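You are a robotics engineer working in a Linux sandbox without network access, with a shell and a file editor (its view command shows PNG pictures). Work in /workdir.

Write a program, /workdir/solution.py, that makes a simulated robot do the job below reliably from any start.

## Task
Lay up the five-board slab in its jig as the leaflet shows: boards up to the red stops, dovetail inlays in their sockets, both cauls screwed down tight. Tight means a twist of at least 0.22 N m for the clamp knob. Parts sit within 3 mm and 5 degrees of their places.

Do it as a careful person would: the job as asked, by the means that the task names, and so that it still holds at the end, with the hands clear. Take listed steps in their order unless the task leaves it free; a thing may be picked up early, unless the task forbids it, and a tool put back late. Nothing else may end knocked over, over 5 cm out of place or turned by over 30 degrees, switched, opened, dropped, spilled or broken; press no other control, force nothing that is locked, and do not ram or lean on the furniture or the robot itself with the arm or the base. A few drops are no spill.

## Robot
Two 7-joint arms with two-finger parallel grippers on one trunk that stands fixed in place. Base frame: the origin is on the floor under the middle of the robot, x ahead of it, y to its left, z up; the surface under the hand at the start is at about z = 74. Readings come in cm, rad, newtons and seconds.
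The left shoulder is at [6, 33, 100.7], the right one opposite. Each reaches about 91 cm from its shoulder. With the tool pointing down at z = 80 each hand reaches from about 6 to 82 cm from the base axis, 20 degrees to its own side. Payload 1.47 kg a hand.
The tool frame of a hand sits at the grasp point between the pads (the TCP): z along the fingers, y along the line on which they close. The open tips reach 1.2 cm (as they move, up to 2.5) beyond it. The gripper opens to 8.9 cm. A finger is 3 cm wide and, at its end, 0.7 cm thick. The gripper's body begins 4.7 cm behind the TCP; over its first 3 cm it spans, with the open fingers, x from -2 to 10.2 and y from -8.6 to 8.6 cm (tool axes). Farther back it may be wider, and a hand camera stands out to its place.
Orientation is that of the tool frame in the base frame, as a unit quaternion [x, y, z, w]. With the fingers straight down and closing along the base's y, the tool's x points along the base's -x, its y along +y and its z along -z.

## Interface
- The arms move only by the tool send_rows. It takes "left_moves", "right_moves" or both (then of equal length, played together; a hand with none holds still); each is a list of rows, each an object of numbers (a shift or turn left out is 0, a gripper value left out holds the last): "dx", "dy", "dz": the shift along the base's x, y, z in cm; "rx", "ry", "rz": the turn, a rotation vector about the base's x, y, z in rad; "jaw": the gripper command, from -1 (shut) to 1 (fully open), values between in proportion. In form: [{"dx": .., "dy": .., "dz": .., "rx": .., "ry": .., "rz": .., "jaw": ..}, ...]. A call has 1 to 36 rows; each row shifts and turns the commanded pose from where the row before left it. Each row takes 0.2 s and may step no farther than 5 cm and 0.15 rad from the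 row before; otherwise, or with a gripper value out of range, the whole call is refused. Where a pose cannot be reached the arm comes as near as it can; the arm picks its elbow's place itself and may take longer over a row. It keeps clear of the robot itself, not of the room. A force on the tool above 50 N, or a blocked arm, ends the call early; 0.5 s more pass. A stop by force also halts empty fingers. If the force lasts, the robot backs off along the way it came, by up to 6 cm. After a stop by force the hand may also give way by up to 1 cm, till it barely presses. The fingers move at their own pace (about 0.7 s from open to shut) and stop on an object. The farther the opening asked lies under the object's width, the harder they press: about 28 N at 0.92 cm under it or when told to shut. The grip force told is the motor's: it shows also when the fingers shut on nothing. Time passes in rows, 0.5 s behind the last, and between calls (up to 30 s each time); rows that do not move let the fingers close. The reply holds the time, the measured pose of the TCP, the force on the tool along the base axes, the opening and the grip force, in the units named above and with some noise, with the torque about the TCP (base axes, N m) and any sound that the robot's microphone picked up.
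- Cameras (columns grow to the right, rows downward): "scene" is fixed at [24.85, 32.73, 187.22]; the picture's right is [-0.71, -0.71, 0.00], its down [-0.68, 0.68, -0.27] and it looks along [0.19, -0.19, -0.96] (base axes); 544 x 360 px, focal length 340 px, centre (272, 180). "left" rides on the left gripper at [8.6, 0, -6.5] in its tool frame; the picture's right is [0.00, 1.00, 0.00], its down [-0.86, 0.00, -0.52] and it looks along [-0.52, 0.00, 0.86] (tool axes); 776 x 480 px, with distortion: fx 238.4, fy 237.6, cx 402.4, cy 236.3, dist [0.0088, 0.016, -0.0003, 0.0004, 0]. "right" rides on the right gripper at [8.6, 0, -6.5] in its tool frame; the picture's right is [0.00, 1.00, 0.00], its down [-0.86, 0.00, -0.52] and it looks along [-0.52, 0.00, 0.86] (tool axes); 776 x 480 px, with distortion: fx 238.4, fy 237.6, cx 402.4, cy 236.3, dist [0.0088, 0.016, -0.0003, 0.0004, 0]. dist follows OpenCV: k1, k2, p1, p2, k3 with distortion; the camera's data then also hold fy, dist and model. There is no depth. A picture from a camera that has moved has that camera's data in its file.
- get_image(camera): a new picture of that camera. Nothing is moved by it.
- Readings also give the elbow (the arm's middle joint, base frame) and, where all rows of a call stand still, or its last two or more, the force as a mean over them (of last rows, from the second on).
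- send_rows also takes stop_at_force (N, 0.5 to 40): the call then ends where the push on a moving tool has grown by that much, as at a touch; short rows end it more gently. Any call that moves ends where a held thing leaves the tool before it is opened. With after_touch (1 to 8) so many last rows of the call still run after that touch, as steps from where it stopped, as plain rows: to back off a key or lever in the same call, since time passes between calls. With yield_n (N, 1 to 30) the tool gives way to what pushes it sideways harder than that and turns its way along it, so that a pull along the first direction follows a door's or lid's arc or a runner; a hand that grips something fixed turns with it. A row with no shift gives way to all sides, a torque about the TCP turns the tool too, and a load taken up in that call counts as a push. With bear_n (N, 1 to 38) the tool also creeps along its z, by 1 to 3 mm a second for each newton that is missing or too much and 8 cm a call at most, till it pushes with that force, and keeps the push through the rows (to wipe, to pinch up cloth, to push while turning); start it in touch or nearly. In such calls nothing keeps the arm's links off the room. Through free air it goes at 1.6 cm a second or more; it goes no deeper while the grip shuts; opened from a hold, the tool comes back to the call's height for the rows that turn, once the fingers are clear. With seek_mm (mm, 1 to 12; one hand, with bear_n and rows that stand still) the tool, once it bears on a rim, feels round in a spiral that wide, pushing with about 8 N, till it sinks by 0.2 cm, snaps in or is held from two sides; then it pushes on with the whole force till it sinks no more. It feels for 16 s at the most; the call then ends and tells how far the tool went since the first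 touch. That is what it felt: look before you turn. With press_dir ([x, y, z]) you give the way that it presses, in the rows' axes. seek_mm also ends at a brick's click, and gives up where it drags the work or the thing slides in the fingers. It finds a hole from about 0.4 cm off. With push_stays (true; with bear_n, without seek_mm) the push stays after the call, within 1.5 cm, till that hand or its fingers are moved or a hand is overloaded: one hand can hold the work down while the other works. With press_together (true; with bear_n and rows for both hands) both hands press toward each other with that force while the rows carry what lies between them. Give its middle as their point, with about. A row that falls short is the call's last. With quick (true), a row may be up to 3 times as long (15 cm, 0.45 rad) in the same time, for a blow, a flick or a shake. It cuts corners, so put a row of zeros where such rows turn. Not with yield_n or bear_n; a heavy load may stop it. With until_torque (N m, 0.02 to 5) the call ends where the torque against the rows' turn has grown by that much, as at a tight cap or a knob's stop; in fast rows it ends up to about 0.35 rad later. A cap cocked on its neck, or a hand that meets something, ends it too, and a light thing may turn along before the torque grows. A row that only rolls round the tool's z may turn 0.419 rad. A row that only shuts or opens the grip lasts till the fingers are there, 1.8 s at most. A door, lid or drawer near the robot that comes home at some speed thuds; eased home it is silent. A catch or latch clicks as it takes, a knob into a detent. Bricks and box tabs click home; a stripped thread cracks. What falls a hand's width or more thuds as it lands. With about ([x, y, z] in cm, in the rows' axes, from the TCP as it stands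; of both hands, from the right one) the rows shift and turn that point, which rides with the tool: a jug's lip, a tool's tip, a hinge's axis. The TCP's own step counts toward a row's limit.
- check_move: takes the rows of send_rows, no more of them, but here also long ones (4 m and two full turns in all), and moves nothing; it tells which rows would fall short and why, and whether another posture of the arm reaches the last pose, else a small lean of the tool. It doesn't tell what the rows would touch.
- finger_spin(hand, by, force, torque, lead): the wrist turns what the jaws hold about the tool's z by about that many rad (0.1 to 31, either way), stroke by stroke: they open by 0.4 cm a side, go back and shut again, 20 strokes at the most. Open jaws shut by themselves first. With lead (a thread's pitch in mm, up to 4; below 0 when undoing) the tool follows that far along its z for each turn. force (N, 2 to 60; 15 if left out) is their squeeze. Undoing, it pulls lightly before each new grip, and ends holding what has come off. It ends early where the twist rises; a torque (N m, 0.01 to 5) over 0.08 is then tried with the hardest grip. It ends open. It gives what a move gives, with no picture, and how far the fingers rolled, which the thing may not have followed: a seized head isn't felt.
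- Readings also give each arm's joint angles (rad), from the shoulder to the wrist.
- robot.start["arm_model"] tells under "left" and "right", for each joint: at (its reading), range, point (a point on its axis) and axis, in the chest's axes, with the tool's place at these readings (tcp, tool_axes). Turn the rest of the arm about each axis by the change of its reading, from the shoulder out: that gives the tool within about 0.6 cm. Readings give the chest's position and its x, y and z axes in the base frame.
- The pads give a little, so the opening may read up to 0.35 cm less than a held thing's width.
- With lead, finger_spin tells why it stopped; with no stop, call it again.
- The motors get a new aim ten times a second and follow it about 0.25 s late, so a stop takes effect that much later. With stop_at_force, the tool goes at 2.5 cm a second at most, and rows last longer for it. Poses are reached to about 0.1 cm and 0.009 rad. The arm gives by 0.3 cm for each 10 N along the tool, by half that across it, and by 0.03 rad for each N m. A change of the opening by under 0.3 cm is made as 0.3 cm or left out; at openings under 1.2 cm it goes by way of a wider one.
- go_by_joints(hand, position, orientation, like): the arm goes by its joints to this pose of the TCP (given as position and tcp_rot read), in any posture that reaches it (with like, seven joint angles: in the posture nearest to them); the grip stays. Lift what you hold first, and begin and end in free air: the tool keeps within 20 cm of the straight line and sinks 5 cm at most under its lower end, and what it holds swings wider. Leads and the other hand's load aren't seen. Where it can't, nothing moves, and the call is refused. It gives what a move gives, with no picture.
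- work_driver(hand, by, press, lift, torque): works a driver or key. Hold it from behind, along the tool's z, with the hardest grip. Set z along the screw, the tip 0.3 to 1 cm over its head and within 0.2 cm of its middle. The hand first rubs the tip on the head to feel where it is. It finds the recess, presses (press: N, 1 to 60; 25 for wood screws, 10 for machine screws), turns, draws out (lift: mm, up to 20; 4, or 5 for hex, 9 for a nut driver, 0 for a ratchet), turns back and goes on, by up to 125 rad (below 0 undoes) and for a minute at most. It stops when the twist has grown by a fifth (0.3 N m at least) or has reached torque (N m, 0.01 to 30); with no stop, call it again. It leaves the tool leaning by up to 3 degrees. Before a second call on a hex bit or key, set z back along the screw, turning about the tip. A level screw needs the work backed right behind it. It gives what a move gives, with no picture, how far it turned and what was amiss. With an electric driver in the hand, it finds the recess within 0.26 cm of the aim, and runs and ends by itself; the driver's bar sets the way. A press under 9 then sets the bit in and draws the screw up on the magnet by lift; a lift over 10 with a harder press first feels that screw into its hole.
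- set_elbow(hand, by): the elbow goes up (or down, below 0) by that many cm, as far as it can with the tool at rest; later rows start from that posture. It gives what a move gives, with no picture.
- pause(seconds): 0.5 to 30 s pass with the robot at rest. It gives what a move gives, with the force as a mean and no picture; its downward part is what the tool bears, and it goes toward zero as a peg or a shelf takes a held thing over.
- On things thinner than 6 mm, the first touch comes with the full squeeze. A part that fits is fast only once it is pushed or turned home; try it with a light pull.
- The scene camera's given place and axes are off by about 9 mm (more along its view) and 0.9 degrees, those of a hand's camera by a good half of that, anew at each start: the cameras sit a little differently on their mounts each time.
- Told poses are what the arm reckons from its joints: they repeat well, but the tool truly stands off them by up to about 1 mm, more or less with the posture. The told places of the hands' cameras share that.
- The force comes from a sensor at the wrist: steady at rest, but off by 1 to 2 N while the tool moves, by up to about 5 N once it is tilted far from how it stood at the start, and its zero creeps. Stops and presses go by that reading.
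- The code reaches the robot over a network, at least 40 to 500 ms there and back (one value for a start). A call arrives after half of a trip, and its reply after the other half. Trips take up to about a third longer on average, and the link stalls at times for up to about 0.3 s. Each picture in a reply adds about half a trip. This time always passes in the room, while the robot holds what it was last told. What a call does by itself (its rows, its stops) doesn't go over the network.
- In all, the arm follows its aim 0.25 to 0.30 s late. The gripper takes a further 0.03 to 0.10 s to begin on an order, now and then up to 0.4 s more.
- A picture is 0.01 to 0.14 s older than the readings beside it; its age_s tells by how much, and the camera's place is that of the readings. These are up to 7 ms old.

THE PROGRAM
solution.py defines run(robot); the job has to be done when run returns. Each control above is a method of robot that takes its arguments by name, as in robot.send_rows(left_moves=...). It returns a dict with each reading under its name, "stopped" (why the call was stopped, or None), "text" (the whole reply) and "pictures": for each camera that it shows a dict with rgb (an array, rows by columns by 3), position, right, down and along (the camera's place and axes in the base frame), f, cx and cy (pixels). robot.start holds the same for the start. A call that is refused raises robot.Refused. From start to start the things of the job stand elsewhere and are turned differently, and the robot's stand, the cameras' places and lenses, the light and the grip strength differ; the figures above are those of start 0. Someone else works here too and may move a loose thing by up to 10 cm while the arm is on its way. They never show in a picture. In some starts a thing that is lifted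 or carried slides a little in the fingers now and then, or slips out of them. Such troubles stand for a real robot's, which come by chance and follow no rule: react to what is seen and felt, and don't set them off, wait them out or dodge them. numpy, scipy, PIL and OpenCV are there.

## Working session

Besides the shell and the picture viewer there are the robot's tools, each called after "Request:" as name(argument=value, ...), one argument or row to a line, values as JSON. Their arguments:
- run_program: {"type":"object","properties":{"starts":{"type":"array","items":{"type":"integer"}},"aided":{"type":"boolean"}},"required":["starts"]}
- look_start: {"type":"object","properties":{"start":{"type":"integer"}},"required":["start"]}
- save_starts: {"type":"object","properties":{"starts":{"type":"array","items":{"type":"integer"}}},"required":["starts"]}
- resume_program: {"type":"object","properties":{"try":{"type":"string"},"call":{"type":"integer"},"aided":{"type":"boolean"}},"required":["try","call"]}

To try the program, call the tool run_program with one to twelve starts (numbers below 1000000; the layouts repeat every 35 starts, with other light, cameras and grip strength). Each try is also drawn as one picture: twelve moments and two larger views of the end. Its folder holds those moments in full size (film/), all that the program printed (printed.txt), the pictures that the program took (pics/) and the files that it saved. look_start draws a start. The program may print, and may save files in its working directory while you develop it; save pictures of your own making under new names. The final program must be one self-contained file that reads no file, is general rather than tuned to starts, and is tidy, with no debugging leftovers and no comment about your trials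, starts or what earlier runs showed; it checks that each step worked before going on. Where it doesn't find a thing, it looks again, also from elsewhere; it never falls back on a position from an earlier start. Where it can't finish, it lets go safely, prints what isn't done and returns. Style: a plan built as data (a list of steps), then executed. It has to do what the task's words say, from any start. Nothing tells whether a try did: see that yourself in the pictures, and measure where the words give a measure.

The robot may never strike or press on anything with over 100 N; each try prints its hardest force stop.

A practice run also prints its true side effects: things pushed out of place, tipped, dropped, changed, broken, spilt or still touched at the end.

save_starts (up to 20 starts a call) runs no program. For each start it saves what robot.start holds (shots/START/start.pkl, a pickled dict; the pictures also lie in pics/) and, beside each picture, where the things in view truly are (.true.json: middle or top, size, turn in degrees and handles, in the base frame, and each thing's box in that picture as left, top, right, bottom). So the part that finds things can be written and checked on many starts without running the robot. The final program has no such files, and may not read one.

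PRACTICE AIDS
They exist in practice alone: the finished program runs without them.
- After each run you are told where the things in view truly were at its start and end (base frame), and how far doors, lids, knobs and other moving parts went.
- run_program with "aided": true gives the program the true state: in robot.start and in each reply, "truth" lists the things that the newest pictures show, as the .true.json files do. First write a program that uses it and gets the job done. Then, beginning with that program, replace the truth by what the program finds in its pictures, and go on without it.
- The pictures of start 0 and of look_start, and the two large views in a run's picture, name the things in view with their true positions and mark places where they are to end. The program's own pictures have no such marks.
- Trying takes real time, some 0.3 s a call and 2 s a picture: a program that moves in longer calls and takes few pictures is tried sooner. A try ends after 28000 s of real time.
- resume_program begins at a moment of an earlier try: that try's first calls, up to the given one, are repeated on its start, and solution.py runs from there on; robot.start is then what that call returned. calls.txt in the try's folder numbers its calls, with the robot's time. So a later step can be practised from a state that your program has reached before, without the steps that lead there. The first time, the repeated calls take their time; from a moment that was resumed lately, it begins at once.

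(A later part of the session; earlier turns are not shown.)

```bash
cd /workdir && cat dev/src/a_shapes.py
```

```text
"""Lay up the five-board slab: boards, dovetail inlays, cauls, clamp knobs.

Lengths are in cm and angles in degrees unless said otherwise; a pose is a 4 x 4 matrix.
Things are found by their colour and then measured by fitting their edges to the pictures
of the hand cameras, which are first calibrated on the jig.
"""
from dataclasses import dataclass
from functools import lru_cache
from itertools import product

import cv2
import numpy as np
from scipy.ndimage import gaussian_filter, map_coordinates
from scipy.optimize import least_squares
from scipy.spatial import ConvexHull
from scipy.spatial.transform import Rotation

# ---------------------------------------------------------------- poses


def pose_at(x=0.0, y=0.0, z=0.0, yaw=0.0, pitch=0.0, roll=0.0):
    pose = np.eye(4)
    pose[:3, :3] = Rotation.from_euler("ZYX", [yaw, pitch, roll], degrees=True).as_matrix()
    pose[:3, 3] = x, y, z
    return pose


def inverse(pose):
    return np.linalg.inv(pose)


def apply(pose, points):
    return np.asarray(points, float) @ pose[:3, :3].T + pose[:3, 3]


def shifted(pose, shift):
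    pose = pose.copy()
    pose[:3, 3] += shift
    return pose


def raised(pose, height):
    return shifted(pose, [0, 0, height])


def twisted(pose, twist):
    """The pose shifted by twist[:3] and turned about its own origin by twist[3:] (rad)."""
    pose = shifted(pose, twist[:3])
    pose[:3, :3] = Rotation.from_rotvec(twist[3:]).as_matrix() @ pose[:3, :3]
    return pose


def twist_between(start, end):
    turn = Rotation.from_matrix(end[:3, :3] @ start[:3, :3].T)
    return np.r_[end[:3, 3] - start[:3, 3], turn.as_rotvec()]


def distance(one, other):
    return float(np.linalg.norm(one[:3, 3] - other[:3, 3]))


def heading(pose):
    return float(np.degrees(np.arctan2(pose[1, 0], pose[0, 0])))


def slant(pose):
    return float(np.degrees(np.arccos(np.clip(pose[2, 2], -1, 1))))


def wrap(angle, period=360.0):
    return (angle + period / 2) % period - period / 2


# ---------------------------------------------------------------- shapes
# The jig's frame lies on the bench under the middle of its plate, with x toward the two red
# stops and y toward the red fence. A part's frame lies under its middle, and has the jig's
# axes once the part is in its place.

BENCH_Z = 74.0
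PLATE_TOP, RAIL_TOP, STOP_TOP, STUD_TOP = 1.2, 2.95, 4.32, 8.2
STOP_X, FENCE_Y, STUD_X, RAIL_Y = 12.09, 13.01, 14.0, 10.5
BOARD_WIDTH, BOARD_LENGTH, THICKNESS, SOCKET_DEPTH = 4.4, 26.0, 2.0, 1.0
SLAB_TOP = RAIL_TOP + THICKNESS
CAUL_TOP = SLAB_TOP + THICKNESS
THREAD_TOP, THREAD_PITCH, KNOB_WIDTH = 7.8, 0.125, 3.33
TIGHT = 0.33  # N m: half as much again as the job asks for

# From the leaflet: the boards from the stops on, and the y of the sockets along each joint.
BOARDS = ("brown", "red", "cream", "pink", "grey")
JOINTS = ((4.4, -5.2), (-1.4,), (2.0, -6.2), (6.0, -3.0))


def rectangle(x0, x1, y0, y1):
    return [(x0, y0), (x1, y0), (x1, y1), (x0, y1)]


def polygon(radius, corners, x=0.0, y=0.0):
    angles = (np.arange(corners) + 0.5) * 2 * np.pi / corners
    return [(x + radius * np.cos(a), y + radius * np.sin(a)) for a in angles]


def prism(outline, z0, z1):
    return [(x, y, z) for x, y in outline for z in (z0, z1)]


def ring(outline, z, weight=1.0):
    return [((*a, z), (*b, z), weight) for a, b in zip(outline, outline[1:] + outline[:1])]


def wireframe(outline, z0, z1):
    uprights = [((*corner, z0), (*corner, z1), 0.5) for corner in outline]
    return ring(outline, z1) + ring(outline, z0, 0.4) + uprights


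class Shape:
    """A rigid body: convex pieces for sight and clearance, and weighted points along its edges."""

    def __init__(self, pieces, edges=(), spacing=0.3):
        self.pieces = [np.unique(ConvexHull(piece).equations.round(6), axis=0) for piece in pieces]
        self.corners = np.vstack(pieces)
        self.radius = np.linalg.norm(self.corners, axis=1).max()
        samples = []
        for start, end, weight in edges:
            run = np.subtract(end, start)
            length = np.linalg.norm(run)
            count = max(1, round(length / (spacing if length < 5 else 2 * spacing)))
            samples += [(*(start + run * (i + 0.5) / count), *(run / length), weight) for i in range(count)]
        samples = np.reshape(samples, (-1, 7))
        self.points, self.tangents, self.weights = samples[:, :3], samples[:, 3:6], samples[:, 6]

    def gap(self, pose, points):
        """How far each point lies outside the body (at least)."""
        local = apply(inverse(pose), points)
        return np.min([(local @ p[:, :3].T + p[:, 3]).max(axis=1) for p in self.pieces], axis=0)

    def hides(self, pose, points, eye, margin):
        """Which points the body, grown by the margin, hides from the eye."""
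        back = inverse(pose)
        points, eye = apply(back, points), apply(back, eye)
        rays = eye - points
        miss = np.linalg.norm(np.cross(points, rays), axis=1) / np.linalg.norm(rays, axis=1)
        near = np.flatnonzero(miss < self.radius + 2 * abs(margin))
        hidden = np.zeros(len(points), bool)
        for planes in self.pieces if len(near) else ():
            rate = planes[:, :3] @ rays[near].T + 1e-9
            crossing = (margin - planes[:, 3:] - planes[:, :3] @ points[near].T) / rate
            enter, leave = np.where(rate < 0, crossing, 0).max(axis=0), np.where(rate > 0, crossing, 1).min(axis=0)
            hidden[near] |= enter < leave
        return hidden


def jig_shape():
    blocks = [(rectangle(-15.55, 15.55, -14.57, 14.57), 0, PLATE_TOP),
              (rectangle(-10.15, 12.15, FENCE_Y, FENCE_Y + 1.27), PLATE_TOP, STOP_TOP)]
    for y in (-RAIL_Y, RAIL_Y):
        blocks += [(rectangle(-15.35, 15.35, y - 1.5, y + 1.5), PLATE_TOP, RAIL_TOP),
                   (rectangle(STOP_X, STOP_X + 1, y - 1.48, y + 1.48), RAIL_TOP, STOP_TOP)]
    studs = [(polygon(0.43, 8, x, y), RAIL_TOP, STUD_TOP) for x in (-STUD_X, STUD_X) for y in (-RAIL_Y, RAIL_Y)]
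    return Shape([prism(*block) for block in blocks + studs], [e for block in blocks for e in wireframe(*block)], 0.4)


def board_shape(index):
    side, end, inner, neck, wing = 2.19, BOARD_LENGTH / 2, 0.35, 0.56, 1.06
    floor = THICKNESS - SOCKET_DEPTH
    whole = rectangle(-side, side, -end, end)
    pieces = [prism(whole, 0, floor), prism(rectangle(-inner, inner, -end, end), 0, THICKNESS)]
    edges, outline = ring(whole, 0, 0.4), []
    for sign, joint in ((1, index - 1), (-1, index)):
        sockets = sorted(sign * y for y in JOINTS[joint]) if 0 <= joint < len(JOINTS) else []
        notches = [[(sign * x, sign * (y + dy)) for x, dy in ((side, -neck), (inner, -wing), (inner, wing), (side, neck))]
                   for y in sockets]
        flank = [(sign * side, -sign * end), *(corner for notch in notches for corner in notch), (sign * side, sign * end)]
        teeth = [(sign * inner, -sign * end), *flank, (sign * inner, sign * end)]
        pieces += [prism(teeth[i:i + 4], 0, THICKNESS) for i in range(0, len(teeth), 4)]
        edges += [edge for notch in notches for edge in ring(notch, floor, 0.4)]
        outline += flank
    return Shape(pieces, edges + ring(outline, THICKNESS), 0.25)


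def inlay_shape():
    outline = [(1.8, -1.0), (1.8, 1.0), (0, 0.5), (-1.8, 1.0), (-1.8, -1.0), (0, -0.5)]
    wings = [prism([(x, -1.0), (x, 1.0), (0, 0.5), (0, -0.5)], 0, 2.4) for x in (-1.8, 1.8)]
    return Shape(wings, wireframe(outline, 0, 2.4), 0.2)


def caul_shape():
    outline = rectangle(-15.57, 15.57, -1.49, 1.49)
    holes = [edge for x in (-STUD_X, STUD_X) for edge in ring(polygon(0.5, 16, x), THICKNESS)]
    return Shape([prism(outline, 0, THICKNESS)], wireframe(outline, 0, THICKNESS) + holes)


def knob_shape():
    outline = polygon(1.8, 8)
    return Shape([prism(outline, 0, 2.1)], wireframe(outline, 0, 2.1) + ring(polygon(0.43, 16), 2.1), 0.25)


def leaflet_shape():
    """The leaflet's stand, from the middle of its foot: the sheet leans back along x."""
    half, depth, height = 21.4, 15.25, 26.6
    sheet = [(0, -half, 0), (0, half, 0), (depth, half, height), (depth, -half, height)]
    edges = [(a, b, 1.0) for a, b in zip(sheet, sheet[1:] + sheet[:1])]
    return Shape([sheet + [(20, -half, 0), (20, half, 0)]], edges, 0.5)


@dataclass(eq=False)
class Kind:
    """A sort of thing. Its tint is (log R/G, log G/B, log brightness), less that of the bench."""
    name: str
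    shape: Shape
    size: tuple
    period: float
    tint: tuple
    spread: tuple

    @property
    def small(self):
        return max(self.size) < 5

    def turned(self, pose, **angles):
        """The pose turned about the part's middle."""
        return pose @ pose_at(z=self.size[2] / 2, **angles) @ pose_at(z=-self.size[2] / 2)


BOARD_TINTS = {"brown": ((0.09, 0.09, -0.1), (0.05, 0.045, 0.45)),
               "red": ((0.42, 0.11, 0.15), (0.1, 0.07, 0.5)),
               "cream": ((-0.12, 0.07, 0.75), (0.06, 0.06, 0.4)),
               "pink": ((0.09, 0.0, 0.58), (0.05, 0.05, 0.3)),
               "grey": ((-0.16, -0.1, 0.58), (0.05, 0.05, 0.35))}
BOARD_KINDS = [Kind(f"{colour} board", board_shape(i), (BOARD_WIDTH, BOARD_LENGTH, THICKNESS), 360, *BOARD_TINTS[colour])
               for i, colour in enumerate(BOARDS)]
INLAY = Kind("inlay", inlay_shape(), (3.6, 2.0, 2.4), 180, (0.04, 0.62, 0.3), (0.12, 0.15, 0.7))
CAUL = Kind("caul", caul_shape(), (31.2, 3.0, THICKNESS), 180, (0.01, 0.21, 0.54), (0.05, 0.06, 0.4))
KNOB = Kind("knob", knob_shape(), (3.33, 3.33, 2.1), 45, (-0.19, -0.12, -0.7), (0.08, 0.08, 0.55))
JIG = Kind("jig", jig_shape(), (31.1, 18.0, PLATE_TOP), 360, (-0.05, 0.14, 0.45), (0.05, 0.06, 0.3))
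LEAFLET = Kind("leaflet", leaflet_shape(), (20.0, 42.8, 0.0), 360, (-0.17, -0.05, 0.9), (0.08, 0.08, 0.6))


@dataclass(eq=False)
class Thing:
    kind: Kind
    pose: np.ndarray
    placed: bool = False
    failures: int = 0

    @property
    def middle(self):
        return apply(self.pose, [0, 0, self.kind.size[2] / 2])


# ---------------------------------------------------------------- the hand

MAX_OPENING = 8.88
CAMERA_SEAT = np.array([8.63, 0.0, -6.46])


def tip_reach(opening):
    """How far the finger tips stand beyond the TCP: they swing on links as the jaws move."""
    return float(np.sqrt(5.47 ** 2 - (opening / 2 - 0.9) ** 2) - 3.0)


@lru_cache(maxsize=None)
def hand_shape(opening):
    """What the hand's own camera sees of the hand, in the tool frame."""
    tip, pad = tip_reach(opening), opening / 2
    pieces = [prism(rectangle(-2.7, 2.7, -5.4, 5.4), -15, -4.4)]
    for side in (-1, 1):
        finger = [(pad, tip), (pad + 0.75, tip), (pad + 1.25, tip - 1), (pad + 1.25, tip - 4), (pad, tip - 4)]
        link = [(pad - 0.4, tip - 3.9), (pad + 1.6, tip - 3.4), (pad + 5, tip - 7), (pad - 0.4, tip - 7)]
        pieces += [[(x, side * y, z) for y, z in outline for x in (-half, half)]
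                   for outline, half in ((finger, 1.5), (link, 1.3))]
    return Shape(pieces)
```

```bash
cd /workdir && cat dev/src/b_vision.py
```

```text
# ---------------------------------------------------------------- pictures

# How far a measured pose may be off in each of its six directions before the fit (cm, rad).
LYING = np.array([1.0, 1.0, 0.03, 0.002, 0.002, 0.5])
FREE = np.array([1.0, 1.0, 1.0, 0.1, 0.1, 0.5])
ARM_ERROR = np.array([0.03, 0.03, 0.03, 0.001, 0.001, 0.001])


def tints_of(rgb):
    logs = np.log(rgb + 1.0)
    return np.stack([logs[..., 0] - logs[..., 1], logs[..., 1] - logs[..., 2], np.log(rgb.mean(axis=-1) + 1)], axis=-1)


@dataclass
class Fit:
    """A pose measured in one view, with the share of the edges that were in sight and that matched."""
    pose: np.ndarray
    seen: float = 0.0
    support: float = 0.0
    information: np.ndarray = None


class View:
    """One picture of a hand camera. The mount is the correction of the camera's told pose."""

    def __init__(self, picture, tool, opening, mount, bench_tint):
        self.rgb = np.asarray(picture["rgb"], np.float32)
        self.focal = np.array([picture["f"], picture["fy"]])
        self.centre = np.array([picture["cx"], picture["cy"]])
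        self.distortion = picture["dist"]
        self.told = pose_at(*picture["position"])
        axes = np.transpose([picture["right"], picture["down"], picture["along"]])
        self.told[:3, :3] = Rotation.from_matrix(axes).as_matrix()
        self.tool, self.hand, self.bench_tint = tool, hand_shape(round(opening, 1)), bench_tint
        self.set_mount(mount)

    def set_mount(self, mount):
        self.camera = self.told if mount is None else self.told @ mount
        self.eye = self.camera[:3, 3]
        self.hand_margin = 0.9 if mount is None else 0.15

    def project(self, points):
        local = (points - self.eye) @ self.camera[:3, :3]
        depth = np.maximum(local[:, 2], 0.01)
        x, y = np.clip(local[:, 0] / depth, -4, 4), np.clip(local[:, 1] / depth, -4, 4)
        k1, k2, p1, p2, k3 = self.distortion
        r2 = x * x + y * y
        gain = 1 + r2 * (k1 + r2 * (k2 + r2 * k3))
        bent = np.c_[x * gain + 2 * p1 * x * y + p2 * (r2 + 2 * x * x), y * gain + p1 * (r2 + 2 * y * y) + 2 * p2 * x * y]
        return bent * self.focal + self.centre

    def sees(self, points, others=()):
        """Which points lie in the picture, hidden neither by the hand nor by the other things."""
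        pixels = self.project(points)
        seen = ((pixels > 4) & (pixels < np.array(self.rgb.shape[1::-1]) - 5)).all(axis=1)
        seen[seen] = ~self.hand.hides(self.tool, points[seen], self.eye, self.hand_margin)
        for other in others:
            seen[seen] = ~other.kind.shape.hides(other.pose, points[seen], self.eye, -0.05)
        return seen

    def colours(self, pixels):
        pixels = pixels.astype(np.float32)
        return cv2.remap(self.rgb, pixels[..., 0], pixels[..., 1], cv2.INTER_CUBIC, borderMode=cv2.BORDER_REPLICATE)

    def plan_view(self, middle, half, cell):
        """A level square about a point, as a grid of points and the tints that the picture has there."""
        steps = np.arange(-half, half + cell / 2, cell)
        grid = np.stack(np.meshgrid(steps, steps, [0.0], indexing="ij"), axis=-1)[:, :, 0] + middle
        rgb = self.colours(self.project(grid.reshape(-1, 3)).reshape(len(steps), -1, 2))
        return grid, tints_of(cv2.GaussianBlur(np.clip(rgb, 0, 255), (0, 0), 0.7))

    def common_tints(self, middle, depth, others=()):
        """The tints of a level strip across the bench, the commonest first."""
        grid, tints = self.plan_view(middle, 45, 1.5)
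        tints = tints[self.sees(grid.reshape(-1, 3), others).reshape(grid.shape[:2]) & (abs(grid[..., 0] - middle[0]) < depth)]
        modes = []
        while len(tints) and len(modes) < 4:
            kinship = np.exp(-0.5 * (((tints[:, None] - tints) / [0.04, 0.04, 0.25]) ** 2).sum(axis=2))
            weights = kinship[np.argmax(kinship.sum(axis=1))]
            modes.append(weights @ tints / weights.sum())
            tints = tints[weights < 0.2]
        return modes

    def likeness(self, kind, tints):
        return np.exp(-0.25 * (((tints - self.bench_tint - kind.tint) / kind.spread) ** 2).sum(axis=-1) ** 1.5)


class EdgeScan:
    """The picture's contrast along short lines across each visible edge point of a shape."""

    def __init__(self, view, shape, pose, others, span):
        points = apply(pose, shape.points)
        facing = ~shape.hides(pose, points, view.eye, -0.02)
        self.chosen = np.flatnonzero(facing)[view.sees(points[facing], others)]
        self.weights = shape.weights[self.chosen]
        self.seen = self.weights.sum() / max(shape.weights[facing].sum(), 1)
        if len(self.chosen) < 8:
            self.seen = 0.0
            return
        self.points = points = points[self.chosen]
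        pixels = view.project(points)
        slopes = np.stack([view.project(points + 0.01 * axis) - pixels for axis in np.eye(3)], axis=2) / 0.01
        along = np.einsum("nij,nj->ni", slopes, shape.tangents[self.chosen] @ pose[:3, :3].T)
        along /= np.linalg.norm(along, axis=1, keepdims=True) + 1e-9
        across = np.c_[-along[:, 1], along[:, 0]]
        pull = np.einsum("ni,nij->nj", across, slopes)
        self.jacobian = np.c_[pull, np.cross(points - pose[:3, 3], pull)]
        reach = int(min(60, 3 + (abs(self.jacobian @ span.T)).sum(axis=1).max()))
        offsets = np.arange(-2 * reach - 2, 2 * reach + 3) / 2
        lines = pixels[:, None] + offsets[:, None] * across[:, None]
        rgb = np.mean([view.colours(lines + k * along[:, None]) for k in (-1.2, 0, 1.2)], axis=0)
        self.offsets = offsets[2:-2]
        self.contrast = np.linalg.norm(rgb[:, 4:] + rgb[:, 3:-1] - rgb[:, 1:-3] - rgb[:, :-4], axis=2) / 3
        self.strength = self.contrast ** 2 / (self.contrast ** 2 + (3 + 0.05 * rgb[:, 2:-2].mean(axis=2)) ** 2)

    def votes(self, twists, coarseness):
        """How much contrast each twist lays the edges on; they may be off by that share of the whole range."""
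        crest = self.contrast / (cv2.dilate(self.contrast, np.ones((1, 5))) + 1e-6)
        width = 1 + 2 * int(coarseness * np.median(np.ptp(self.jacobian @ twists.T, axis=1)) / 3)
        worth = cv2.blur(cv2.dilate(self.strength * crest, np.ones((1, width))), (width, 1))
        columns = np.rint(2 * (self.jacobian @ twists.T - self.offsets[0])).astype(int)
        return self.weights @ np.take_along_axis(worth, np.clip(columns, 0, len(self.offsets) - 1), axis=1)

    def nearest_edges(self):
        """For each line, how far off the nearest good edge lies (pixels) and how clear it is."""
        before, here, after = self.contrast[:, :-2], self.contrast[:, 1:-1], self.contrast[:, 2:]
        peaks = (here >= before) & (here > after)
        best = np.argmax(peaks * np.sqrt(here) * np.exp(-0.5 * (self.offsets[1:-1] / 1.5) ** 2), axis=1)
        at = np.arange(len(best)), best
        fine = 0.25 * (before[at] - after[at]) / np.minimum(before[at] - 2 * here[at] + after[at], -1e-6)
        return self.offsets[best + 1] + np.clip(fine, -0.25, 0.25), peaks[at] * self.strength[:, 1:-1][at]


def search_span(x=0.0, y=0.0, z=0.0, roll=0.0, pitch=0.0, yaw=0.0):
    return np.r_[x, y, z, np.radians([roll, pitch, yaw])]


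def fit_edges(views, shape, pose, span=None, slack=LYING, others=(), axes=None, focus=None):
    """Fit a shape to some pictures: a grid search within the span, then robust least squares.

    Span and slack are taken along the given axes (the base's by default). With a focus, the
    edges near that point count most.
    """
    def scans_at(pose, ways):
        return [scan for scan in (EdgeScan(view, shape, pose, others, ways) for view in views) if scan.seen]

    frame = np.kron(np.eye(2), np.eye(3) if axes is None else axes)
    for shrink in (1.0, 0.3) if span is not None else ():
        ways = np.diag(span * shrink)[span > 0] @ frame.T
        count = 13 if len(ways) <= 3 else 7
        twists = np.array(list(product(np.linspace(-1, 1, count), repeat=len(ways)))) @ ways
        scans = scans_at(pose, ways)
        if not scans:
            return Fit(pose)
        pose = twisted(pose, twists[np.argmax(sum(scan.votes(twists, 1 / count) for scan in scans))])
    start, prior = pose, frame @ np.diag(slack ** -2.0) @ frame.T
    for scale in (1.2, 0.7, 0.5):
        scans = scans_at(pose, np.zeros((1, 6)))
        if not scans:
            return Fit(pose)
        chosen, jacobian, offsets, clarity = map(np.concatenate, zip(*[(scan.chosen, scan.jacobian, *scan.nearest_edges()) for scan in scans]))
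        worth = shape.weights[chosen] * clarity
        if focus is not None:
            worth /= 1 + (np.linalg.norm(apply(pose, shape.points[chosen]) - focus, axis=1) / 4) ** 2
        step, so_far = np.zeros(6), twist_between(start, pose)
        for _ in range(4):
            weights = worth / (1 + ((offsets - jacobian @ step) / scale) ** 2) ** 2
            information = jacobian.T @ (weights[:, None] * jacobian) + prior
            step = np.linalg.solve(information, jacobian.T @ (weights * offsets) - prior @ so_far)
        pose = twisted(pose, step)
    matched = clarity * (abs(offsets - jacobian @ step) < 0.8)
    along_x = abs(shape.tangents[chosen, 0]) > 0.4
    support = np.mean([matched @ share / (share.sum() + 0.5) for share in (shape.weights[chosen] ** 2 * [along_x, ~along_x])])
    return Fit(pose, max(scan.seen for scan in scans), support, information)


def colour_peaks(view, kind, level, others, middle=None, half=50.0):
    """Rough poses at which a patch of the kind's colour and size lies at the given level."""
    cell = 0.25 if kind.small else 0.4
    middle = view.eye if middle is None else middle
    grid, tints = view.plan_view([*middle[:2], level + kind.size[2] * (0.6 if kind.small else 1)], half, cell)
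    like = view.likeness(kind, tints).astype(np.float32)
    coloured = like > 0.05
    like[coloured] *= view.sees(grid[coloured], others)
    size = np.array([2.6, 2.6] if kind.small else kind.size[:2]) / 2
    rim = 2.2 if kind.small else 1.2
    steps = np.arange(-int((np.hypot(*size) + rim) / cell), int((np.hypot(*size) + rim) / cell) + 1) * cell
    spots = np.stack(np.meshgrid(steps, steps, indexing="ij"), axis=-1)
    yaws = [0] if kind.small else range(-90, 90, 4)
    scores = []
    for yaw in yaws:
        outside = (abs(spots @ pose_at(yaw=yaw)[:2, :2]) - size).max(axis=2)
        body, border = outside < 0, (outside > rim - 1) & (outside < rim)
        kernel = body / body.sum() - 0.7 * border / border.sum()
        scores.append(cv2.filter2D(like, -1, kernel.astype(np.float32), borderType=cv2.BORDER_CONSTANT))
    score, turn = np.max(scores, axis=0), np.argmax(scores, axis=0)
    peaks = []
    while len(peaks) < (12 if kind.small else 3) and score.max() > 0.17:
        at = np.unravel_index(np.argmax(score), score.shape)
        peaks.append(pose_at(*grid[at][:2], level, yaws[turn[at]]))
        score[(abs(apply(inverse(peaks[-1]), grid)[..., :2]) < size + 1.3).all(axis=2)] = 0
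    return peaks


def colour_match(view, kind, pose, others=()):
    """How much of the thing's top has its colour."""
    long = np.argmax(kind.size[:2])
    spots = np.zeros((24, 3))
    spots[:, long], spots[:, 2] = np.linspace(-0.42, 0.42, 24) * kind.size[long], kind.size[2]
    spots = apply(pose, spots)
    spots = spots[view.sees(spots, others)]
    if not len(spots):
        return 0.0
    rgb = np.clip(view.colours(view.project(spots)[None])[0], 0, 255)
    return float(view.likeness(kind, np.median(tints_of(rgb), axis=0)))


def measure(view, kind, rough, others=()):
    """The best fit of a thing that lies flat near a rough pose, whichever way round it is."""
    if kind.small:
        turns, span = np.arange(0, kind.period, 22.5), search_span(0.9, 0.9, yaw=12)
    else:
        turns, span = np.arange(0, kind.period, 180), search_span(1.0, 1.0, yaw=3.5)
    fits = [fit_edges([view], kind.shape, rough @ pose_at(yaw=turn), span, others=others) for turn in turns]
    return max(fits, key=lambda fit: fit.support)


def convincing(view, kind, fit, others):
    return fit.support > 0.55 and fit.seen > 0.7 and colour_match(view, kind, fit.pose, others) > 0.1


def detect(view, kind, level, known, middle, half):
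    """The things of a kind, other than the known ones, that lie flat at a level around a point."""
    def is_new(pose, things):
        heart = apply(pose, [(0, 0, kind.size[2] / 2)])
        return all(thing.kind.shape.gap(thing.pose, heart)[0] > 0.7 for thing in things)

    peaks = [peak for peak in colour_peaks(view, kind, level, known, middle, half) if is_new(peak, known)]
    found = []
    for fit in sorted((measure(view, kind, peak, known) for peak in peaks), key=lambda fit: -fit.support):
        if convincing(view, kind, fit, known) and is_new(fit.pose, [*known, *(Thing(kind, other.pose) for other in found)]):
            found.append(fit)
    return found


def colour_volume(views, kind, known, corner, counts, cell):
    """For a grid of points in space, how well all the views that see a point agree that it has the kind's colour."""
    points = corner + cell * np.indices(counts).reshape(3, -1).T
    likes = []
    for view in views:
        like = view.likeness(kind, tints_of(cv2.GaussianBlur(view.rgb, (0, 0), 1.2))).astype(np.float32)
        pixels = view.project(points).astype(np.float32).reshape(counts[0], -1, 2)
        likes.append(np.sqrt(cv2.remap(like, pixels, None, cv2.INTER_LINEAR)).ravel())
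    likes, volume = np.array(likes), np.zeros(len(points))
    worth = np.flatnonzero(np.sort(likes, axis=0)[-2] > 0.15)
    seen = np.array([view.sees(points[worth], known) for view in views])
    volume[worth] = np.where(seen, likes[:, worth], 1).min(axis=0) * np.minimum(seen.sum(axis=0), 2) ** 2 / 4
    return gaussian_filter(volume.reshape(counts), 0.8)


def filling_poses(volume, kind, corner, cell):
    """Poses, the best first, at which the kind's shape just fills a lump of the volume: a random search."""
    def scores(places, turns):
        spots = (np.einsum("nij,pj->inp", turns.as_matrix(), probes) + (places - corner).T[..., None]) / cell
        return map_coordinates(volume, spots, order=1) @ weights

    dice, heart = np.random.default_rng(0), pose_at(z=-kind.size[2] / 2)
    probes = dice.uniform(-1, 1, (3000, 3)) * (np.divide(kind.size, 2) + 1.3)
    gaps = kind.shape.gap(heart, probes)
    probes, weights = np.vstack([probes[gaps < 0][:90], probes[gaps > 0.4][:90]]), np.repeat([1, -0.8], 90) / 90
    chance = gaussian_filter(volume, 1 / cell).ravel() ** 3 + 1e-15
    places = corner + cell * np.transpose(np.unravel_index(dice.choice(chance.size, 1500, p=chance / chance.sum()), volume.shape))
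    turns = Rotation.from_euler("ZYX", dice.uniform(-1, 1, (1500, 3)) * ([np.pi] * 3 if kind.small else [np.pi, 0.2, 0.2]))
    levers = np.sqrt(np.sum(np.square(kind.size)) - np.square(kind.size)) / 2
    best = scores(places, turns)
    for size, keep in zip(np.geomspace(0.9, 0.08, 90), np.geomspace(1500, 60, 90).astype(int)):
        new_places = places + turns.apply(dice.normal(0, size, places.shape) * np.sqrt(kind.size) / 2)
        new_turns = turns * Rotation.from_rotvec(dice.normal(0, size, places.shape) * 1.5 / levers)
        new = scores(new_places, new_turns)
        chosen = (np.arange(len(new)) + len(new) * (new > best))[np.argsort(-np.maximum(best, new))[:keep]]
        best, places, turns = np.r_[best, new][chosen], np.r_[places, new_places][chosen], Rotation.concatenate([turns, new_turns])[chosen]
    return [twisted(np.eye(4), np.r_[place, turn]) @ heart for place, turn, score in zip(places, turns.as_rotvec(), best) if score > 0.1]


def locate(views, kind, known, middle, half):
    """The fit of a stray thing that lies in any attitude, on or against others, around a point of the bench."""
    cell = max(0.25, half / 50)
    corner = middle - [half, half, 0]
    volume = colour_volume(views, kind, known, corner, (np.array([2 * half, 2 * half, 12]) / cell).astype(int), cell)
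    span, slack = search_span(0.5, 0.5, 0.5), np.array([1, 1, 1, 0.3, 0.3, 0.3])
    if kind in BOARD_KINDS:
        likenesses = [{"yaw": yaw, "pitch": pitch} for yaw in (0, 180) for pitch in (0, 180)]
    else:
        likenesses = [{}, {"roll": 90}, {"yaw": 22.5}] if kind.small else [{}, {"roll": 90}]
    fits = []
    for rough, angles in product(filling_poses(volume, kind, corner, cell)[:60:6], likenesses):
        pose = kind.turned(rough, **angles)
        if kind not in BOARD_KINDS and slant(pose) > 90:
            pose = kind.turned(pose, roll=180)
        fits += [fit_edges(views, kind.shape, guess, span, slack, known) for guess in (pose, levelled(kind, pose))]
    fits = [fit_edges(views, kind.shape, fit.pose, span / 2, slack, known) for fit in sorted(fits, key=lambda fit: -fit.support)[:8]]
    best = max(fits, key=lambda fit: fit.support, default=None)
    return best if best and best.support > 0.5 else None


def levelled(kind, pose):
    """The pose turned about the part's middle onto its nearest face."""
    up = pose[2, :3]
    axis = np.eye(3)[np.argmax(abs(up))] * np.sign(up[np.argmax(abs(up))])
    yaw, pitch, roll = Rotation.align_vectors([up], [axis])[0].as_euler("ZYX", degrees=True)
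    return kind.turned(pose, yaw=yaw, pitch=pitch, roll=roll)


def find_jig(view, rough=None):
    """The jig's pose in all six directions, as a camera that is not calibrated yet sees it."""
    def guesses():
        if rough is not None:
            yield from (shifted(rough, [x, y, 0]) for x, y in ((0, 0), *product((-1, 1), repeat=2)))
        for tint in view.common_tints([58, view.eye[1], BENCH_Z], 30):
            view.bench_tint = tint - JIG.tint
            yield from (peak @ pose_at(yaw=turn) for peak in colour_peaks(view, JIG, BENCH_Z, ())[:1] for turn in (0, 180))

    for guess in guesses():
        fits = [fit_edges([view], JIG.shape, raised(guess, height), search_span(1.8, 1.8, yaw=3), FREE) for height in (-0.8, 0, 0.8)]
        best = fit_edges([view], JIG.shape, max(fits, key=lambda fit: fit.support).pose, search_span(0.3, 0.3, 0.5), FREE)
        if best.support > 0.68 and best.seen > 0.5:
            return best
    return None


def find_leaflet(view, jig):
    """The leaflet's stand, from the near edge of its pale sheet beyond the jig."""
    level, half = jig[2, 3], LEAFLET.size[1] / 2
    grid, tints = view.plan_view([*view.eye[:2], level], 80, 0.5)
    pale = (tints[..., 2] - view.bench_tint[2] > 0.45) & (tints[..., 0] < view.bench_tint[0] - 0.08)
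    pale &= apply(inverse(jig), grid)[..., 0] > STUD_X
    pale[pale] = view.sees(grid[pale])
    count, labels, stats, _ = cv2.connectedComponentsWithStats(cv2.morphologyEx(pale.astype(np.uint8), cv2.MORPH_OPEN, np.ones((2, 2))))
    if count < 2:
        return None
    spots, feet = grid[labels == 1 + np.argmax(stats[1:, cv2.CC_STAT_AREA])], []
    for yaw in range(-30, 31, 2):
        turned = apply(pose_at(yaw=-yaw), spots)
        foot = turned[turned[:, 0] < np.percentile(turned[:, 0], 0.3) + 1.5]
        feet.append((len(foot), yaw, foot[:, 0].min(), foot[:, 1].mean()))
    _, yaw, front, y = max(feet)
    fits = [fit_edges([view], LEAFLET.shape, pose_at(yaw=yaw) @ pose_at(front, y + aside, level), search_span(2, 2.5, yaw=4))
            for aside in np.linspace(-half, half, 11)]
    best = max(fits, key=lambda fit: fit.support)
    return best if best.support > 0.8 else None


def solve_mount(sightings, bench_z):
    """The camera's mount and the jig's pose that best explain (view, fit) pairs and the felt bench height."""
    def misfit(unknowns):
        mount, jig = twisted(np.eye(4), unknowns[:6]), twisted(level_jig, np.r_[unknowns[6:9], 0, 0, unknowns[9]])
        errors = [scale @ twist_between(fit.pose, view.camera @ inverse(view.told @ mount) @ jig)
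                  for (view, fit), scale in zip(sightings, scales)]
        return np.r_[np.concatenate(errors), (jig[2, 3] - bench_z) / 0.02, unknowns[:6] / FREE]

    first = sightings[0][1].pose
    level_jig = pose_at(*first[:2, 3], bench_z, heading(first))
    scales = [np.linalg.cholesky(np.linalg.inv(np.linalg.inv(fit.information) + np.diag(ARM_ERROR ** 2))).T
              for _, fit in sightings]
    solution = least_squares(misfit, np.zeros(10), loss="soft_l1", f_scale=2, x_scale=np.r_[FREE, 1, 1, 1, 0.1])
    jig = twisted(level_jig, np.r_[solution.x[6:9], 0, 0, solution.x[9]])
    return twisted(np.eye(4), solution.x[:6]), jig, float(np.sqrt(np.mean(solution.fun ** 2)))
```

```bash
cd /workdir && cat dev/src/c_arm.py dev/src/d_bench.py
```

```text
# ---------------------------------------------------------------- the arms

SHOULDERS = {"left": np.array([6.0, 33.0, 100.7]), "right": np.array([6.0, -33.0, 100.7])}
UPPER_ARM, FOREARM, WRIST_OFFSET, TOOL_LENGTH = 29.77, 35.12, 7.6, 24.7
POINT_DOWN = pose_at(roll=180)
HOVER = 4.5


class Trouble(Exception):
    """An attempt did not go as planned; the step may be tried again."""


def tool_pose(position, yaw, swing=(0, 0, 0)):
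    """A tool that points down with its camera toward the yaw, then swung by a level rotation vector."""
    return twisted(pose_at(*position, yaw) @ POINT_DOWN, np.r_[0, 0, 0, swing])


def yaw_and_swing(tool):
    axis = np.cross([0, 0, -1], tool[:3, 2])
    swing = axis / (np.linalg.norm(axis) + 1e-12) * np.arctan2(np.linalg.norm(axis), -tool[2, 2])
    return heading(twisted(tool, np.r_[0, 0, 0, -swing])), swing


def tips_at(x, y, z, opening, yaw, tilt=0.0, lean=0.0):
    """The tool pose that puts the middle of the finger tips at a point; tilt points them toward the camera's side."""
    return pose_at(x, y, z, yaw, -tilt, lean) @ pose_at(z=tip_reach(opening)) @ POINT_DOWN


@lru_cache(maxsize=None)
def hand_balls(opening):
    """The hand as balls (x, y, z, radius) in the tool frame."""
    tip, pad = tip_reach(opening), opening / 2
    knee = np.interp(opening, [0, 5.3, MAX_OPENING], [4.2, 6.4, 7.7]), np.interp(opening, [0, MAX_OPENING], [-4.5, -6.5])
    half = [(x, pad + radius, tip - back, radius)
            for back, radius in ((0.3, 0.37), (1.1, 0.6), (2.0, 0.62), (3.0, 0.62))
            for x in np.linspace(radius - 1.55, 1.55 - radius, 5)]
    half += [(0, *spot, 1.15) for spot in np.linspace((pad + 0.8, tip - 4.6), knee, 4)]
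    half += [(x, y, z, 1.5) for x in (-1.2, 1.2) for y in (0.8, 2.4, 4.0) for z in (-5.8, -9)]
    half += [(-4.5, 0.6, -8.8, 1.6), (-4.5, 0.6, -11, 1.6), (9.4, 0, -8, 2.2), (6, 0, -10.7, 1.3)]
    half += [(0, 0.8, -back, 4.6) for back in (13, 18, 23, 28)]
    return np.vstack([half, np.multiply(half, [1, -1, 1, 1])])


class Link:
    """The robot, with its newest readings."""

    def __init__(self, robot):
        self.robot, self.readings = robot, robot.start

    def call(self, control, **arguments):
        try:
            reply = getattr(self.robot, control)(**arguments)
        except self.robot.Refused as refusal:
            raise Trouble(f"{control} was refused: {refusal}") from refusal
        if "clock" in reply:
            self.readings = reply
        return reply


class Arm:
    """One arm. Rows are steps from the commanded pose, which is not told, so `aim` keeps track of it."""

    def __init__(self, link, name):
        self.link, self.name, self.shoulder = link, name, SHOULDERS[name]
        self.side = 1 if name == "left" else -1
        self.aim = self.tool
        self.mount = self.bench_tint = None
        self.load = self.load_pose = None
        self.dropped = False

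    def reading(self, what):
        return self.link.readings[f"{self.name}_{what}"]

    @property
    def tool(self):
        tool = pose_at(*self.reading("position"))
        tool[:3, :3] = Rotation.from_quat(self.reading("tcp_rot")).as_matrix()
        return tool

    @property
    def opening(self):
        return round(float(np.clip(self.reading("gripper_width"), 0, MAX_OPENING)), 2)

    @property
    def force(self):
        return np.array(self.link.readings.get(f"{self.name}_mean force", self.reading("force")))

    def posture(self, tool):
        """For the arm in one plane with the tool: shoulder-to-wrist distance, wrist bend, last joint's roll."""
        reach = tool[:3, 3] - TOOL_LENGTH * tool[:3, 2] - self.shoulder
        x, y, down = reach @ tool[:3, :3]
        out = np.hypot(x, y) - WRIST_OFFSET
        stretch = np.hypot(out, down)
        fold = np.arccos(np.clip((stretch ** 2 + FOREARM ** 2 - UPPER_ARM ** 2) / (2 * stretch * FOREARM), -1, 1))
        return stretch, 77.25 - np.degrees(np.arctan2(down, out) + fold), np.degrees(np.arctan2(y, x))

    def strain(self, tool):
        """How awkward a pose is for the arm; infinite where it is out of reach or near a dead spot."""
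        stretch, bend, roll = self.posture(tool)
        if not 17 < stretch < 64.0 or abs(roll) > 150 or bend < (12 if stretch < 54 else -18):
            return np.inf
        return max(0, stretch - 61) / 3 + max(0, abs(roll) - 115) / 35 + max(0, 21 - stretch) / 4

    def send(self, rows, **options):
        return self.link.call("send_rows", **{f"{self.name}_moves": rows}, **options)

    def line(self, start, end, pace):
        """Poses, one a row, that ease from start to end without rolling the last joint through its stop."""
        states = []
        for tool in (start, end):
            yaw, swing = yaw_and_swing(tool)
            roll = np.degrees(self.side * self.reading("joint angles")[6]) if tool is self.aim else self.posture(tool)[2]
            out = tool[:3, 3] - self.shoulder
            near = np.degrees(np.arctan2(out[1], out[0])) + roll
            states.append(np.r_[tool[:3, 3], np.radians(near + wrap(yaw - near)), swing])
        change = states[1] - states[0]
        if abs(wrap(np.degrees(change[3]))) < 15:
            change[3] = np.radians(wrap(np.degrees(change[3])))
        need = max(np.linalg.norm(change[:3]) / pace, (abs(change[3]) + np.linalg.norm(change[4:])) / 0.14)
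        speeds = np.r_[0.3, 0.7, np.ones(int(np.ceil(need)) - 2), 0.7, 0.3] if need > 1 else np.ones(1)
        states = [states[0] + share * change for share in np.cumsum(speeds) / speeds.sum()]
        return [tool_pose(state[:3], np.degrees(state[3]), state[4:]) for state in states]

    def route(self, stations, pace):
        return [tool for start, end in zip([self.aim, *stations], stations) for tool in self.line(start, end, pace)]

    def rows(self, poses):
        return [dict(zip(("dx", "dy", "dz", "rx", "ry", "rz"), twist_between(start, end).tolist()))
                for start, end in zip([self.aim, *poses], poses)]

    def follow(self, poses, **options):
        """Go through the poses, and tell why the robot stopped early if it did."""
        for first in range(0, len(poses), 36):
            batch = poses[first:first + 36]
            stopped = self.send(self.rows(batch), **options)["stopped"]
            self.aim = self.tool if stopped or distance(self.tool, batch[-1]) > 1.0 else batch[-1]
            if stopped:
                self.dropped |= "left the tool" in stopped
                return stopped
            if self.aim is not batch[-1]:
                raise Trouble(f"the {self.name} arm fell short")
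        return None

    def move(self, *stations, pace=4.0):
        """A move through free air."""
        stopped = self.follow(self.route(stations, min(pace, 2.5) if self.load else pace))
        if stopped:
            raise Trouble(stopped)
        error = twist_between(self.aim, self.tool)
        self.aim = twisted(self.aim, error * (0.3 if np.linalg.norm(error * [1, 1, 1, 15, 15, 15]) < 0.35 else 1))
        self.check_load()

    def feel(self, target, newtons, pace=0.3):
        """Move toward the target till something pushes back, and tell whether something did."""
        stopped = self.follow(self.route([target], pace), stop_at_force=newtons)
        self.check_load()
        return bool(stopped)

    def settle(self, target, points, tolerance):
        """Trim the aim till the given points of the tool stand over their targets: the joints move in small steps."""
        for trial in range(9):
            if np.linalg.norm((apply(self.tool, points) - apply(target, points))[:, :2], axis=1).max() < tolerance * (1 + trial / 8):
                return
            self.move(raised(target, 0.12 * (trial % 3)))

    def turn(self, angle, centre, rate, **options):
        """Turn the tool about the upright through a point, by at most the rate (rad) a row; tell why it stopped early."""
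        if self.aim[2, 2] > -0.999:
            rate, options = min(rate, 0.14), {**options, "about": (centre - self.aim[:3, 3]).tolist()}
        else:
            centre = self.aim[:3, 3]
        count = int(np.ceil(abs(np.radians(angle)) / rate))
        stopped = self.send([{"rz": float(np.radians(angle)) / count}] * count, **options)["stopped"]
        self.aim = self.tool if stopped else pose_at(*centre, angle) @ shifted(self.aim, -centre)
        return stopped

    def twist(self, centre):
        """The torque (N m) with which something resists a clockwise turn about the upright through a point."""
        return self.reading("wrist_torque")[2] + np.cross(self.tool[:3, 3] - centre, self.force)[2] / 100

    def rest(self):
        """Stand still for a moment, and tell the mean force."""
        self.send([{}, {}])
        return self.force

    def jaws(self, opening):
        opening = min(opening, MAX_OPENING)
        if abs(opening - self.opening) > 0.15:
            self.send([{"jaw": 2 * opening / MAX_OPENING - 1}])

    def check_load(self):
        if self.load and (self.dropped or self.opening < 0.6):
            raise Trouble(f"the {self.load.kind.name} slipped out of the fingers")

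    def tidy(self):
        """Bring the elbow back up if the joints have wandered; the hand must be high above the bench."""
        joints = self.reading("joint angles")
        if max(abs(joints[2]) / 1.5, abs(joints[4]) / 0.8) < 1 and joints[5] > 0:
            return
        out = self.tool[:3, 3] - self.shoulder
        like = [-self.side * np.arctan2(out[1], out[0]), 0, 0, joints[3], 0, 1, self.side * np.radians(self.posture(self.tool)[2])]
        self.link.call("go_by_joints", hand=self.name, position=self.reading("position"),
                       orientation=self.reading("tcp_rot"), like=[float(angle) for angle in like])
        self.aim = self.tool

    def picture(self):
        self.send([{}])
        picture = self.link.call("get_image", camera=self.name)["pictures"][self.name]
        return View(picture, self.tool, self.opening, self.mount, self.bench_tint)


# ---------------------------------------------------------------- the bench

STOCK = {**{kind: 1 for kind in BOARD_KINDS}, CAUL: 2, INLAY: 7, KNOB: 4}


@dataclass(eq=False)
class Grip:
    """A way to hold a part: the tool's pose in the part's frame. Only an exact grip will do for fitting it."""
    tool: np.ndarray
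    width: float
    cost: float
    exact: bool


def grip_at(x, y, z, width, yaw, tilt, cost, exact, lean=0.0):
    z = max(z, 0.25 + 1.5 * abs(np.sin(np.radians(tilt))) + (width / 2 + 1.1) * abs(np.sin(np.radians(lean))))
    return Grip(tips_at(x, y, z, width, yaw, tilt, lean), width, cost + abs(tilt) / 12 + abs(lean) / 3, exact)


def small_grip(z, width, yaw, tilt, cost, exact):
    """A grip that keeps the pads on the middle of a small part however far the hand is tilted."""
    ahead = 0.8 * np.sin(np.radians(tilt))
    return grip_at(*apply(pose_at(yaw=yaw), [ahead, 0, z]), width, yaw, tilt, cost, exact)


@lru_cache(maxsize=None)
def grips_for(kind):
    tilts = (0, 10, -10, 20, -20, 30, 38, 45, 52)
    if kind is INLAY:
        grips = [small_grip(1.2, 3.6, yaw, tilt, 0, True) for yaw in (90, -90) for tilt in tilts[:5]]
        for yaw, tilt in product(range(0, 360, 30), tilts):
            width = 3.6 * abs(np.sin(np.radians(yaw))) + 2.0 * abs(np.cos(np.radians(yaw)))
            grips.append(small_grip(0.6, width, yaw, tilt, {90: 0, 0: 0.5}.get(yaw % 180, 4), False))
    elif kind is KNOB:
        grips = [small_grip(0.55, 3.33, yaw, tilt, 0, abs(tilt) <= 20) for yaw in range(0, 360, 45) for tilt in tilts]
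    elif kind is CAUL:
        grips = [grip_at(sign * along, 0, 0.3, 3.0, 90 - 90 * sign, tilt, abs(along) / 6, along == 5.7 and abs(tilt) <= 20)
                 for sign in (1, -1) for along in (0, 3, -3, 5.7, -5.7) for tilt in tilts[:6]]
    else:
        grips = [grip_at(0, along, 0.3, 4.4, yaw, tilt, (along / 4) ** 2, lean == 0, lean)
                 for yaw in (90, -90) for along in (0, 2, -2, 4, -4, 6, -6) for tilt in (*tilts[:6], -30)
                 for lean in (0, 5, -5, 9, -9)]
    return sorted(grips, key=lambda grip: grip.cost)


class Bench:
    """What is known of the things on the bench, and where a hand can go among them."""

    def __init__(self):
        self.jig, self.things, self.lost = None, [], []

    @property
    def level(self):
        return BENCH_Z if self.jig is None else self.jig[2, 3]

    def loose(self, kind=None):
        return [thing for thing in self.things if thing.kind in STOCK and not thing.placed and kind in (None, thing.kind)]

    def lose(self, thing):
        """Note that a thing is no longer where it was thought to be, but probably near there."""
        self.things, thing.placed = self.others(thing), False
        self.lost.append(thing)

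    def others(self, *things):
        return [thing for thing in self.things if thing not in things]

    def clearance(self, points, radii=0.0, ignore=None):
        least = np.inf
        for thing in self.others(ignore):
            if np.min(np.linalg.norm(points - thing.pose[:3, 3], axis=1) - radii) < thing.kind.shape.radius + 3:
                least = min(least, np.min(thing.kind.shape.gap(thing.pose, points) - radii))
        return least

    def hand_clearance(self, tool, opening, ignore=None):
        balls = hand_balls(round(opening, 1))
        points = apply(tool, balls[:, :3])
        if np.min(points[:, 2] - balls[:, 3]) < self.level:
            return -1.0
        return self.clearance(points, balls[:, 3], ignore)

    def is_open(self, arm, poses):
        """Whether the hand and its load can pass through these poses with room to spare."""
        balls = hand_balls(round(arm.opening, 1))
        if arm.load:
            load = apply(arm.load_pose, arm.load.kind.shape.points)
            balls = np.vstack([balls, np.c_[load, np.zeros(len(load))]])
        halfway = [twisted(a, twist_between(a, b) / 2) for a, b in zip(poses, poses[1:])]
        gaps = [self.clearance(apply(tool, balls[:, :3]), balls[:, 3]) for tool in [arm.aim, *halfway, *poses]]
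        return min(gaps) > min(1.5, gaps[0] - 0.15, gaps[-1] - 0.15)

    def travel(self, arm, target):
        """Take the hand to a pose in free air, no higher than the things in between require."""
        start, floor = arm.aim, max(arm.aim[2, 3], target[2, 3])
        ways = [[target]] if not arm.load and min(start[2, 3], target[2, 3]) > self.level + 6.5 else []
        for height in floor + np.arange(0, 14, 1.5):
            up, over = raised(start, height - start[2, 3]), raised(target, height - target[2, 3])
            ways.append([up, over, target])
        for height, back in product((floor + 3, floor + 8, floor + 13), (8, 16)):
            up, over = raised(start, height - start[2, 3]), raised(target, height - target[2, 3])
            ways.append([up, shifted(up, [-back, 0, 0]), shifted(over, [-back, 0, 0]), over, target])
        for stations in ways:
            poses = arm.route(stations, 2.5)
            if max(arm.posture(tool)[0] for tool in poses) < 64.5 and self.is_open(arm, poses):
                return arm.move(*stations)
        raise Trouble(f"no clear way for the {arm.name} hand")

    def viewpoint(self, arm, points, yaws):
        """The nearest pose from which the hand's camera has all the points in sight."""
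        middle, options = (points.min(axis=0) + points.max(axis=0)) / 2, []
        home = (arm.shoulder - middle) * [1, 1, 0]
        home /= np.linalg.norm(home)
        for rank, yaw in enumerate(yaws):
            tool = tool_pose(middle, yaw)
            for height, angle, back in product((14, 17, 20, 24, 28, 33, 39), (0, 10, 20, 30), (-12, -6, 0, 4, 8, 13, 19, 26)):
                eye = tool[:3, 0] * height * np.tan(np.radians(angle)) + home * back + [0, 0, height]
                options.append((np.linalg.norm(eye) + 0.3 * abs(back) + 3 * rank, shifted(tool, eye - tool[:3, :3] @ CAMERA_SEAT)))
        for _, tool in sorted(options, key=lambda option: option[0]):
            x, y, z = (apply(inverse(tool), points) - CAMERA_SEAT).T
            inward, aside = np.degrees(np.arctan2(-x, z)), abs(y) / np.hypot(x, z)
            in_sight = (inward > -8) & (((inward < 36) & (aside < 1.15)) | ((inward < 55) & (aside < 0.2)))
            if in_sight.all() and arm.strain(tool) < 0.7 and self.hand_clearance(tool, MAX_OPENING) > 2:
                return tool
        return None

    def observe(self, view, middle, half):
        """Bring the loose things around a point up to date with a picture."""
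        for thing in self.loose():
            if np.linalg.norm(thing.pose[:2, 3] - middle[:2]) < half:
                others = self.others(thing)
                fit = fit_edges([view], thing.kind.shape, thing.pose, search_span(0.5, 0.5, yaw=8 if thing.kind.small else 2), others=others)
                if convincing(view, thing.kind, fit, others):
                    thing.pose = fit.pose
                elif fit.seen > 0.8:
                    self.things.remove(thing)
        for kind, count in STOCK.items():
            if kind.small or sum(thing.kind is kind for thing in self.things) < count:
                for fit in detect(view, kind, self.level, self.things, middle, half + (0 if kind.small else 14)):
                    self.things.append(Thing(kind, fit.pose))

    def opening_for(self, tool, width, ignore, spares=(2.0, 1.3, 0.8)):
        """How wide the jaws can be on the way down to a grip, or None if there is no room."""
        for spare in spares:
            if all(self.hand_clearance(raised(tool, lift), width + spare, ignore) > 0.2 * spare for lift in (0, 2, HOVER)):
                return width + spare
        return None

    def holds(self, arms, thing, pose, exact):
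        """The (cost, arm, grip) by which a thing at a pose is within reach, the cheapest first."""
        holds = [(grip.cost + max(arm.strain(pose @ grip.tool), arm.strain(raised(pose @ grip.tool, HOVER))), arm, grip)
                 for arm in arms for grip in grips_for(thing.kind) if grip.exact or not exact]
        return sorted((hold for hold in holds if np.isfinite(hold[0])), key=lambda hold: hold[0])

    def transfer(self, arms, thing, pose, goals, exact):
        """The cheapest (cost, arm, grip, goal) that takes a thing from a pose to one of the goals, or None."""
        best = None
        for cost, arm, grip in self.holds(arms, thing, pose, exact):
            if best and cost >= best[0]:
                break
            ends = [(max(arm.strain(goal @ grip.tool), arm.strain(raised(goal @ grip.tool, HOVER)))
                     + abs(arm.posture(goal @ grip.tool)[2] - arm.posture(pose @ grip.tool)[2]) / 400, goal) for goal in goals]
            ends = sorted((end for end in ends if np.isfinite(end[0])), key=lambda end: end[0])
            opening = self.opening_for(pose @ grip.tool, grip.width, thing) if ends else None
            for extra, goal in ends if opening else ():
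                if self.opening_for(goal @ grip.tool, grip.width, thing, (0.8,)):
                    total = cost + extra + (grip.width + 2.0 - opening)
                    best = min(best or (np.inf,), (total, arm, grip, goal), key=lambda option: option[0])
                    break
        return best

    def stroke_for(self, arms, knob):
        """The (arm, grip, angle) for long clockwise strokes at a knob on its stud, with the hand as upright as may be."""
        for (tilt, angle), arm, yaw in product(((0, 270), (0, 225), (0, 180), (0, 135), (16, 135), (16, 90), (24, 90), (24, 45)),
                                               arms, range(0, 360, 45)):
            grip = small_grip(0.5, KNOB_WIDTH, yaw, tilt, 0, True)
            tools = [knob.pose @ pose_at(yaw=-turn) @ grip.tool for turn in range(0, angle + 1, 15)]
            if (all(np.isfinite(arm.strain(raised(tool, lift))) for tool in tools for lift in (0, HOVER))
                    and all(self.hand_clearance(tool, KNOB_WIDTH + 1.2, knob) > 0.15 for tool in tools)):
                return arm, grip, angle
        raise Trouble("the knob cannot be reached for turning")

    def resting_places(self, thing):
        """Free spots beside the jig, or on the slab, where a part can be set down to be gripped anew."""
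        if thing.kind.small:
            spots = [(x, y, 0) for x in (-13, -8, -3, 2, 7, 12) for y in (-20, -25, -30, -36, -42, 21)]
            if sum(other.placed for other in self.things) >= len(BOARDS):
                spots += [(x, y, SLAB_TOP) for x in (-7.7, -3.3, 1.1, 5.5) for y in (-RAIL_Y, RAIL_Y - 0.5)]
        elif thing.kind is CAUL:
            spots = [(x, y, 0) for x in (-3, 2) for y in (-19, -22, -26, -30, -35)]
        else:
            spots = [(x, y, 0) for x in (-13, -7, 0, 7, 12) for y in (31, 36)]
        for spot in spots:
            turns = range(0, 360, 45 if thing.kind.small else 180)
            poses = [self.jig @ pose_at(*spot, yaw) for yaw in turns]
            lift = 1.6 if spot[2] else 0
            yield from (pose for pose in poses if self.clearance(apply(raised(pose, lift), thing.kind.shape.points[::3]), ignore=thing) > 1.5)

    def relay(self, arms, thing, goals):
        """A transfer to a resting place from which the part can go to a goal, or at least gets nearer to one."""
        holds = [hold for hold in self.holds(arms, thing, thing.pose, False)
                 if self.opening_for(thing.pose @ hold[2].tool, hold[2].width, thing)][:12]
        options = []
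        for place in self.resting_places(thing) if holds else ():
            for cost, arm, grip in holds:
                tool = place @ grip.tool
                turn = abs(arm.posture(tool)[2] - arm.posture(thing.pose @ grip.tool)[2])
                way = distance(thing.pose, place) + distance(place, goals[0])
                options.append((cost + max(arm.strain(tool), arm.strain(raised(tool, HOVER))) + turn / 200 + way / 30, arm, grip, place))
        nearer, tried = None, set()
        for option in sorted(options, key=lambda option: option[0]):
            cost, arm, grip, place = option
            if np.isfinite(cost) and id(place) not in tried and self.opening_for(place @ grip.tool, grip.width, thing, (1.3,)):
                tried.add(id(place))
                if self.transfer(arms, thing, place, goals, True):
                    return option
                if not nearer and np.linalg.norm(place[:2, 3]) < np.linalg.norm(thing.pose[:2, 3]) - 4:
                    nearer = option
        return nearer
```

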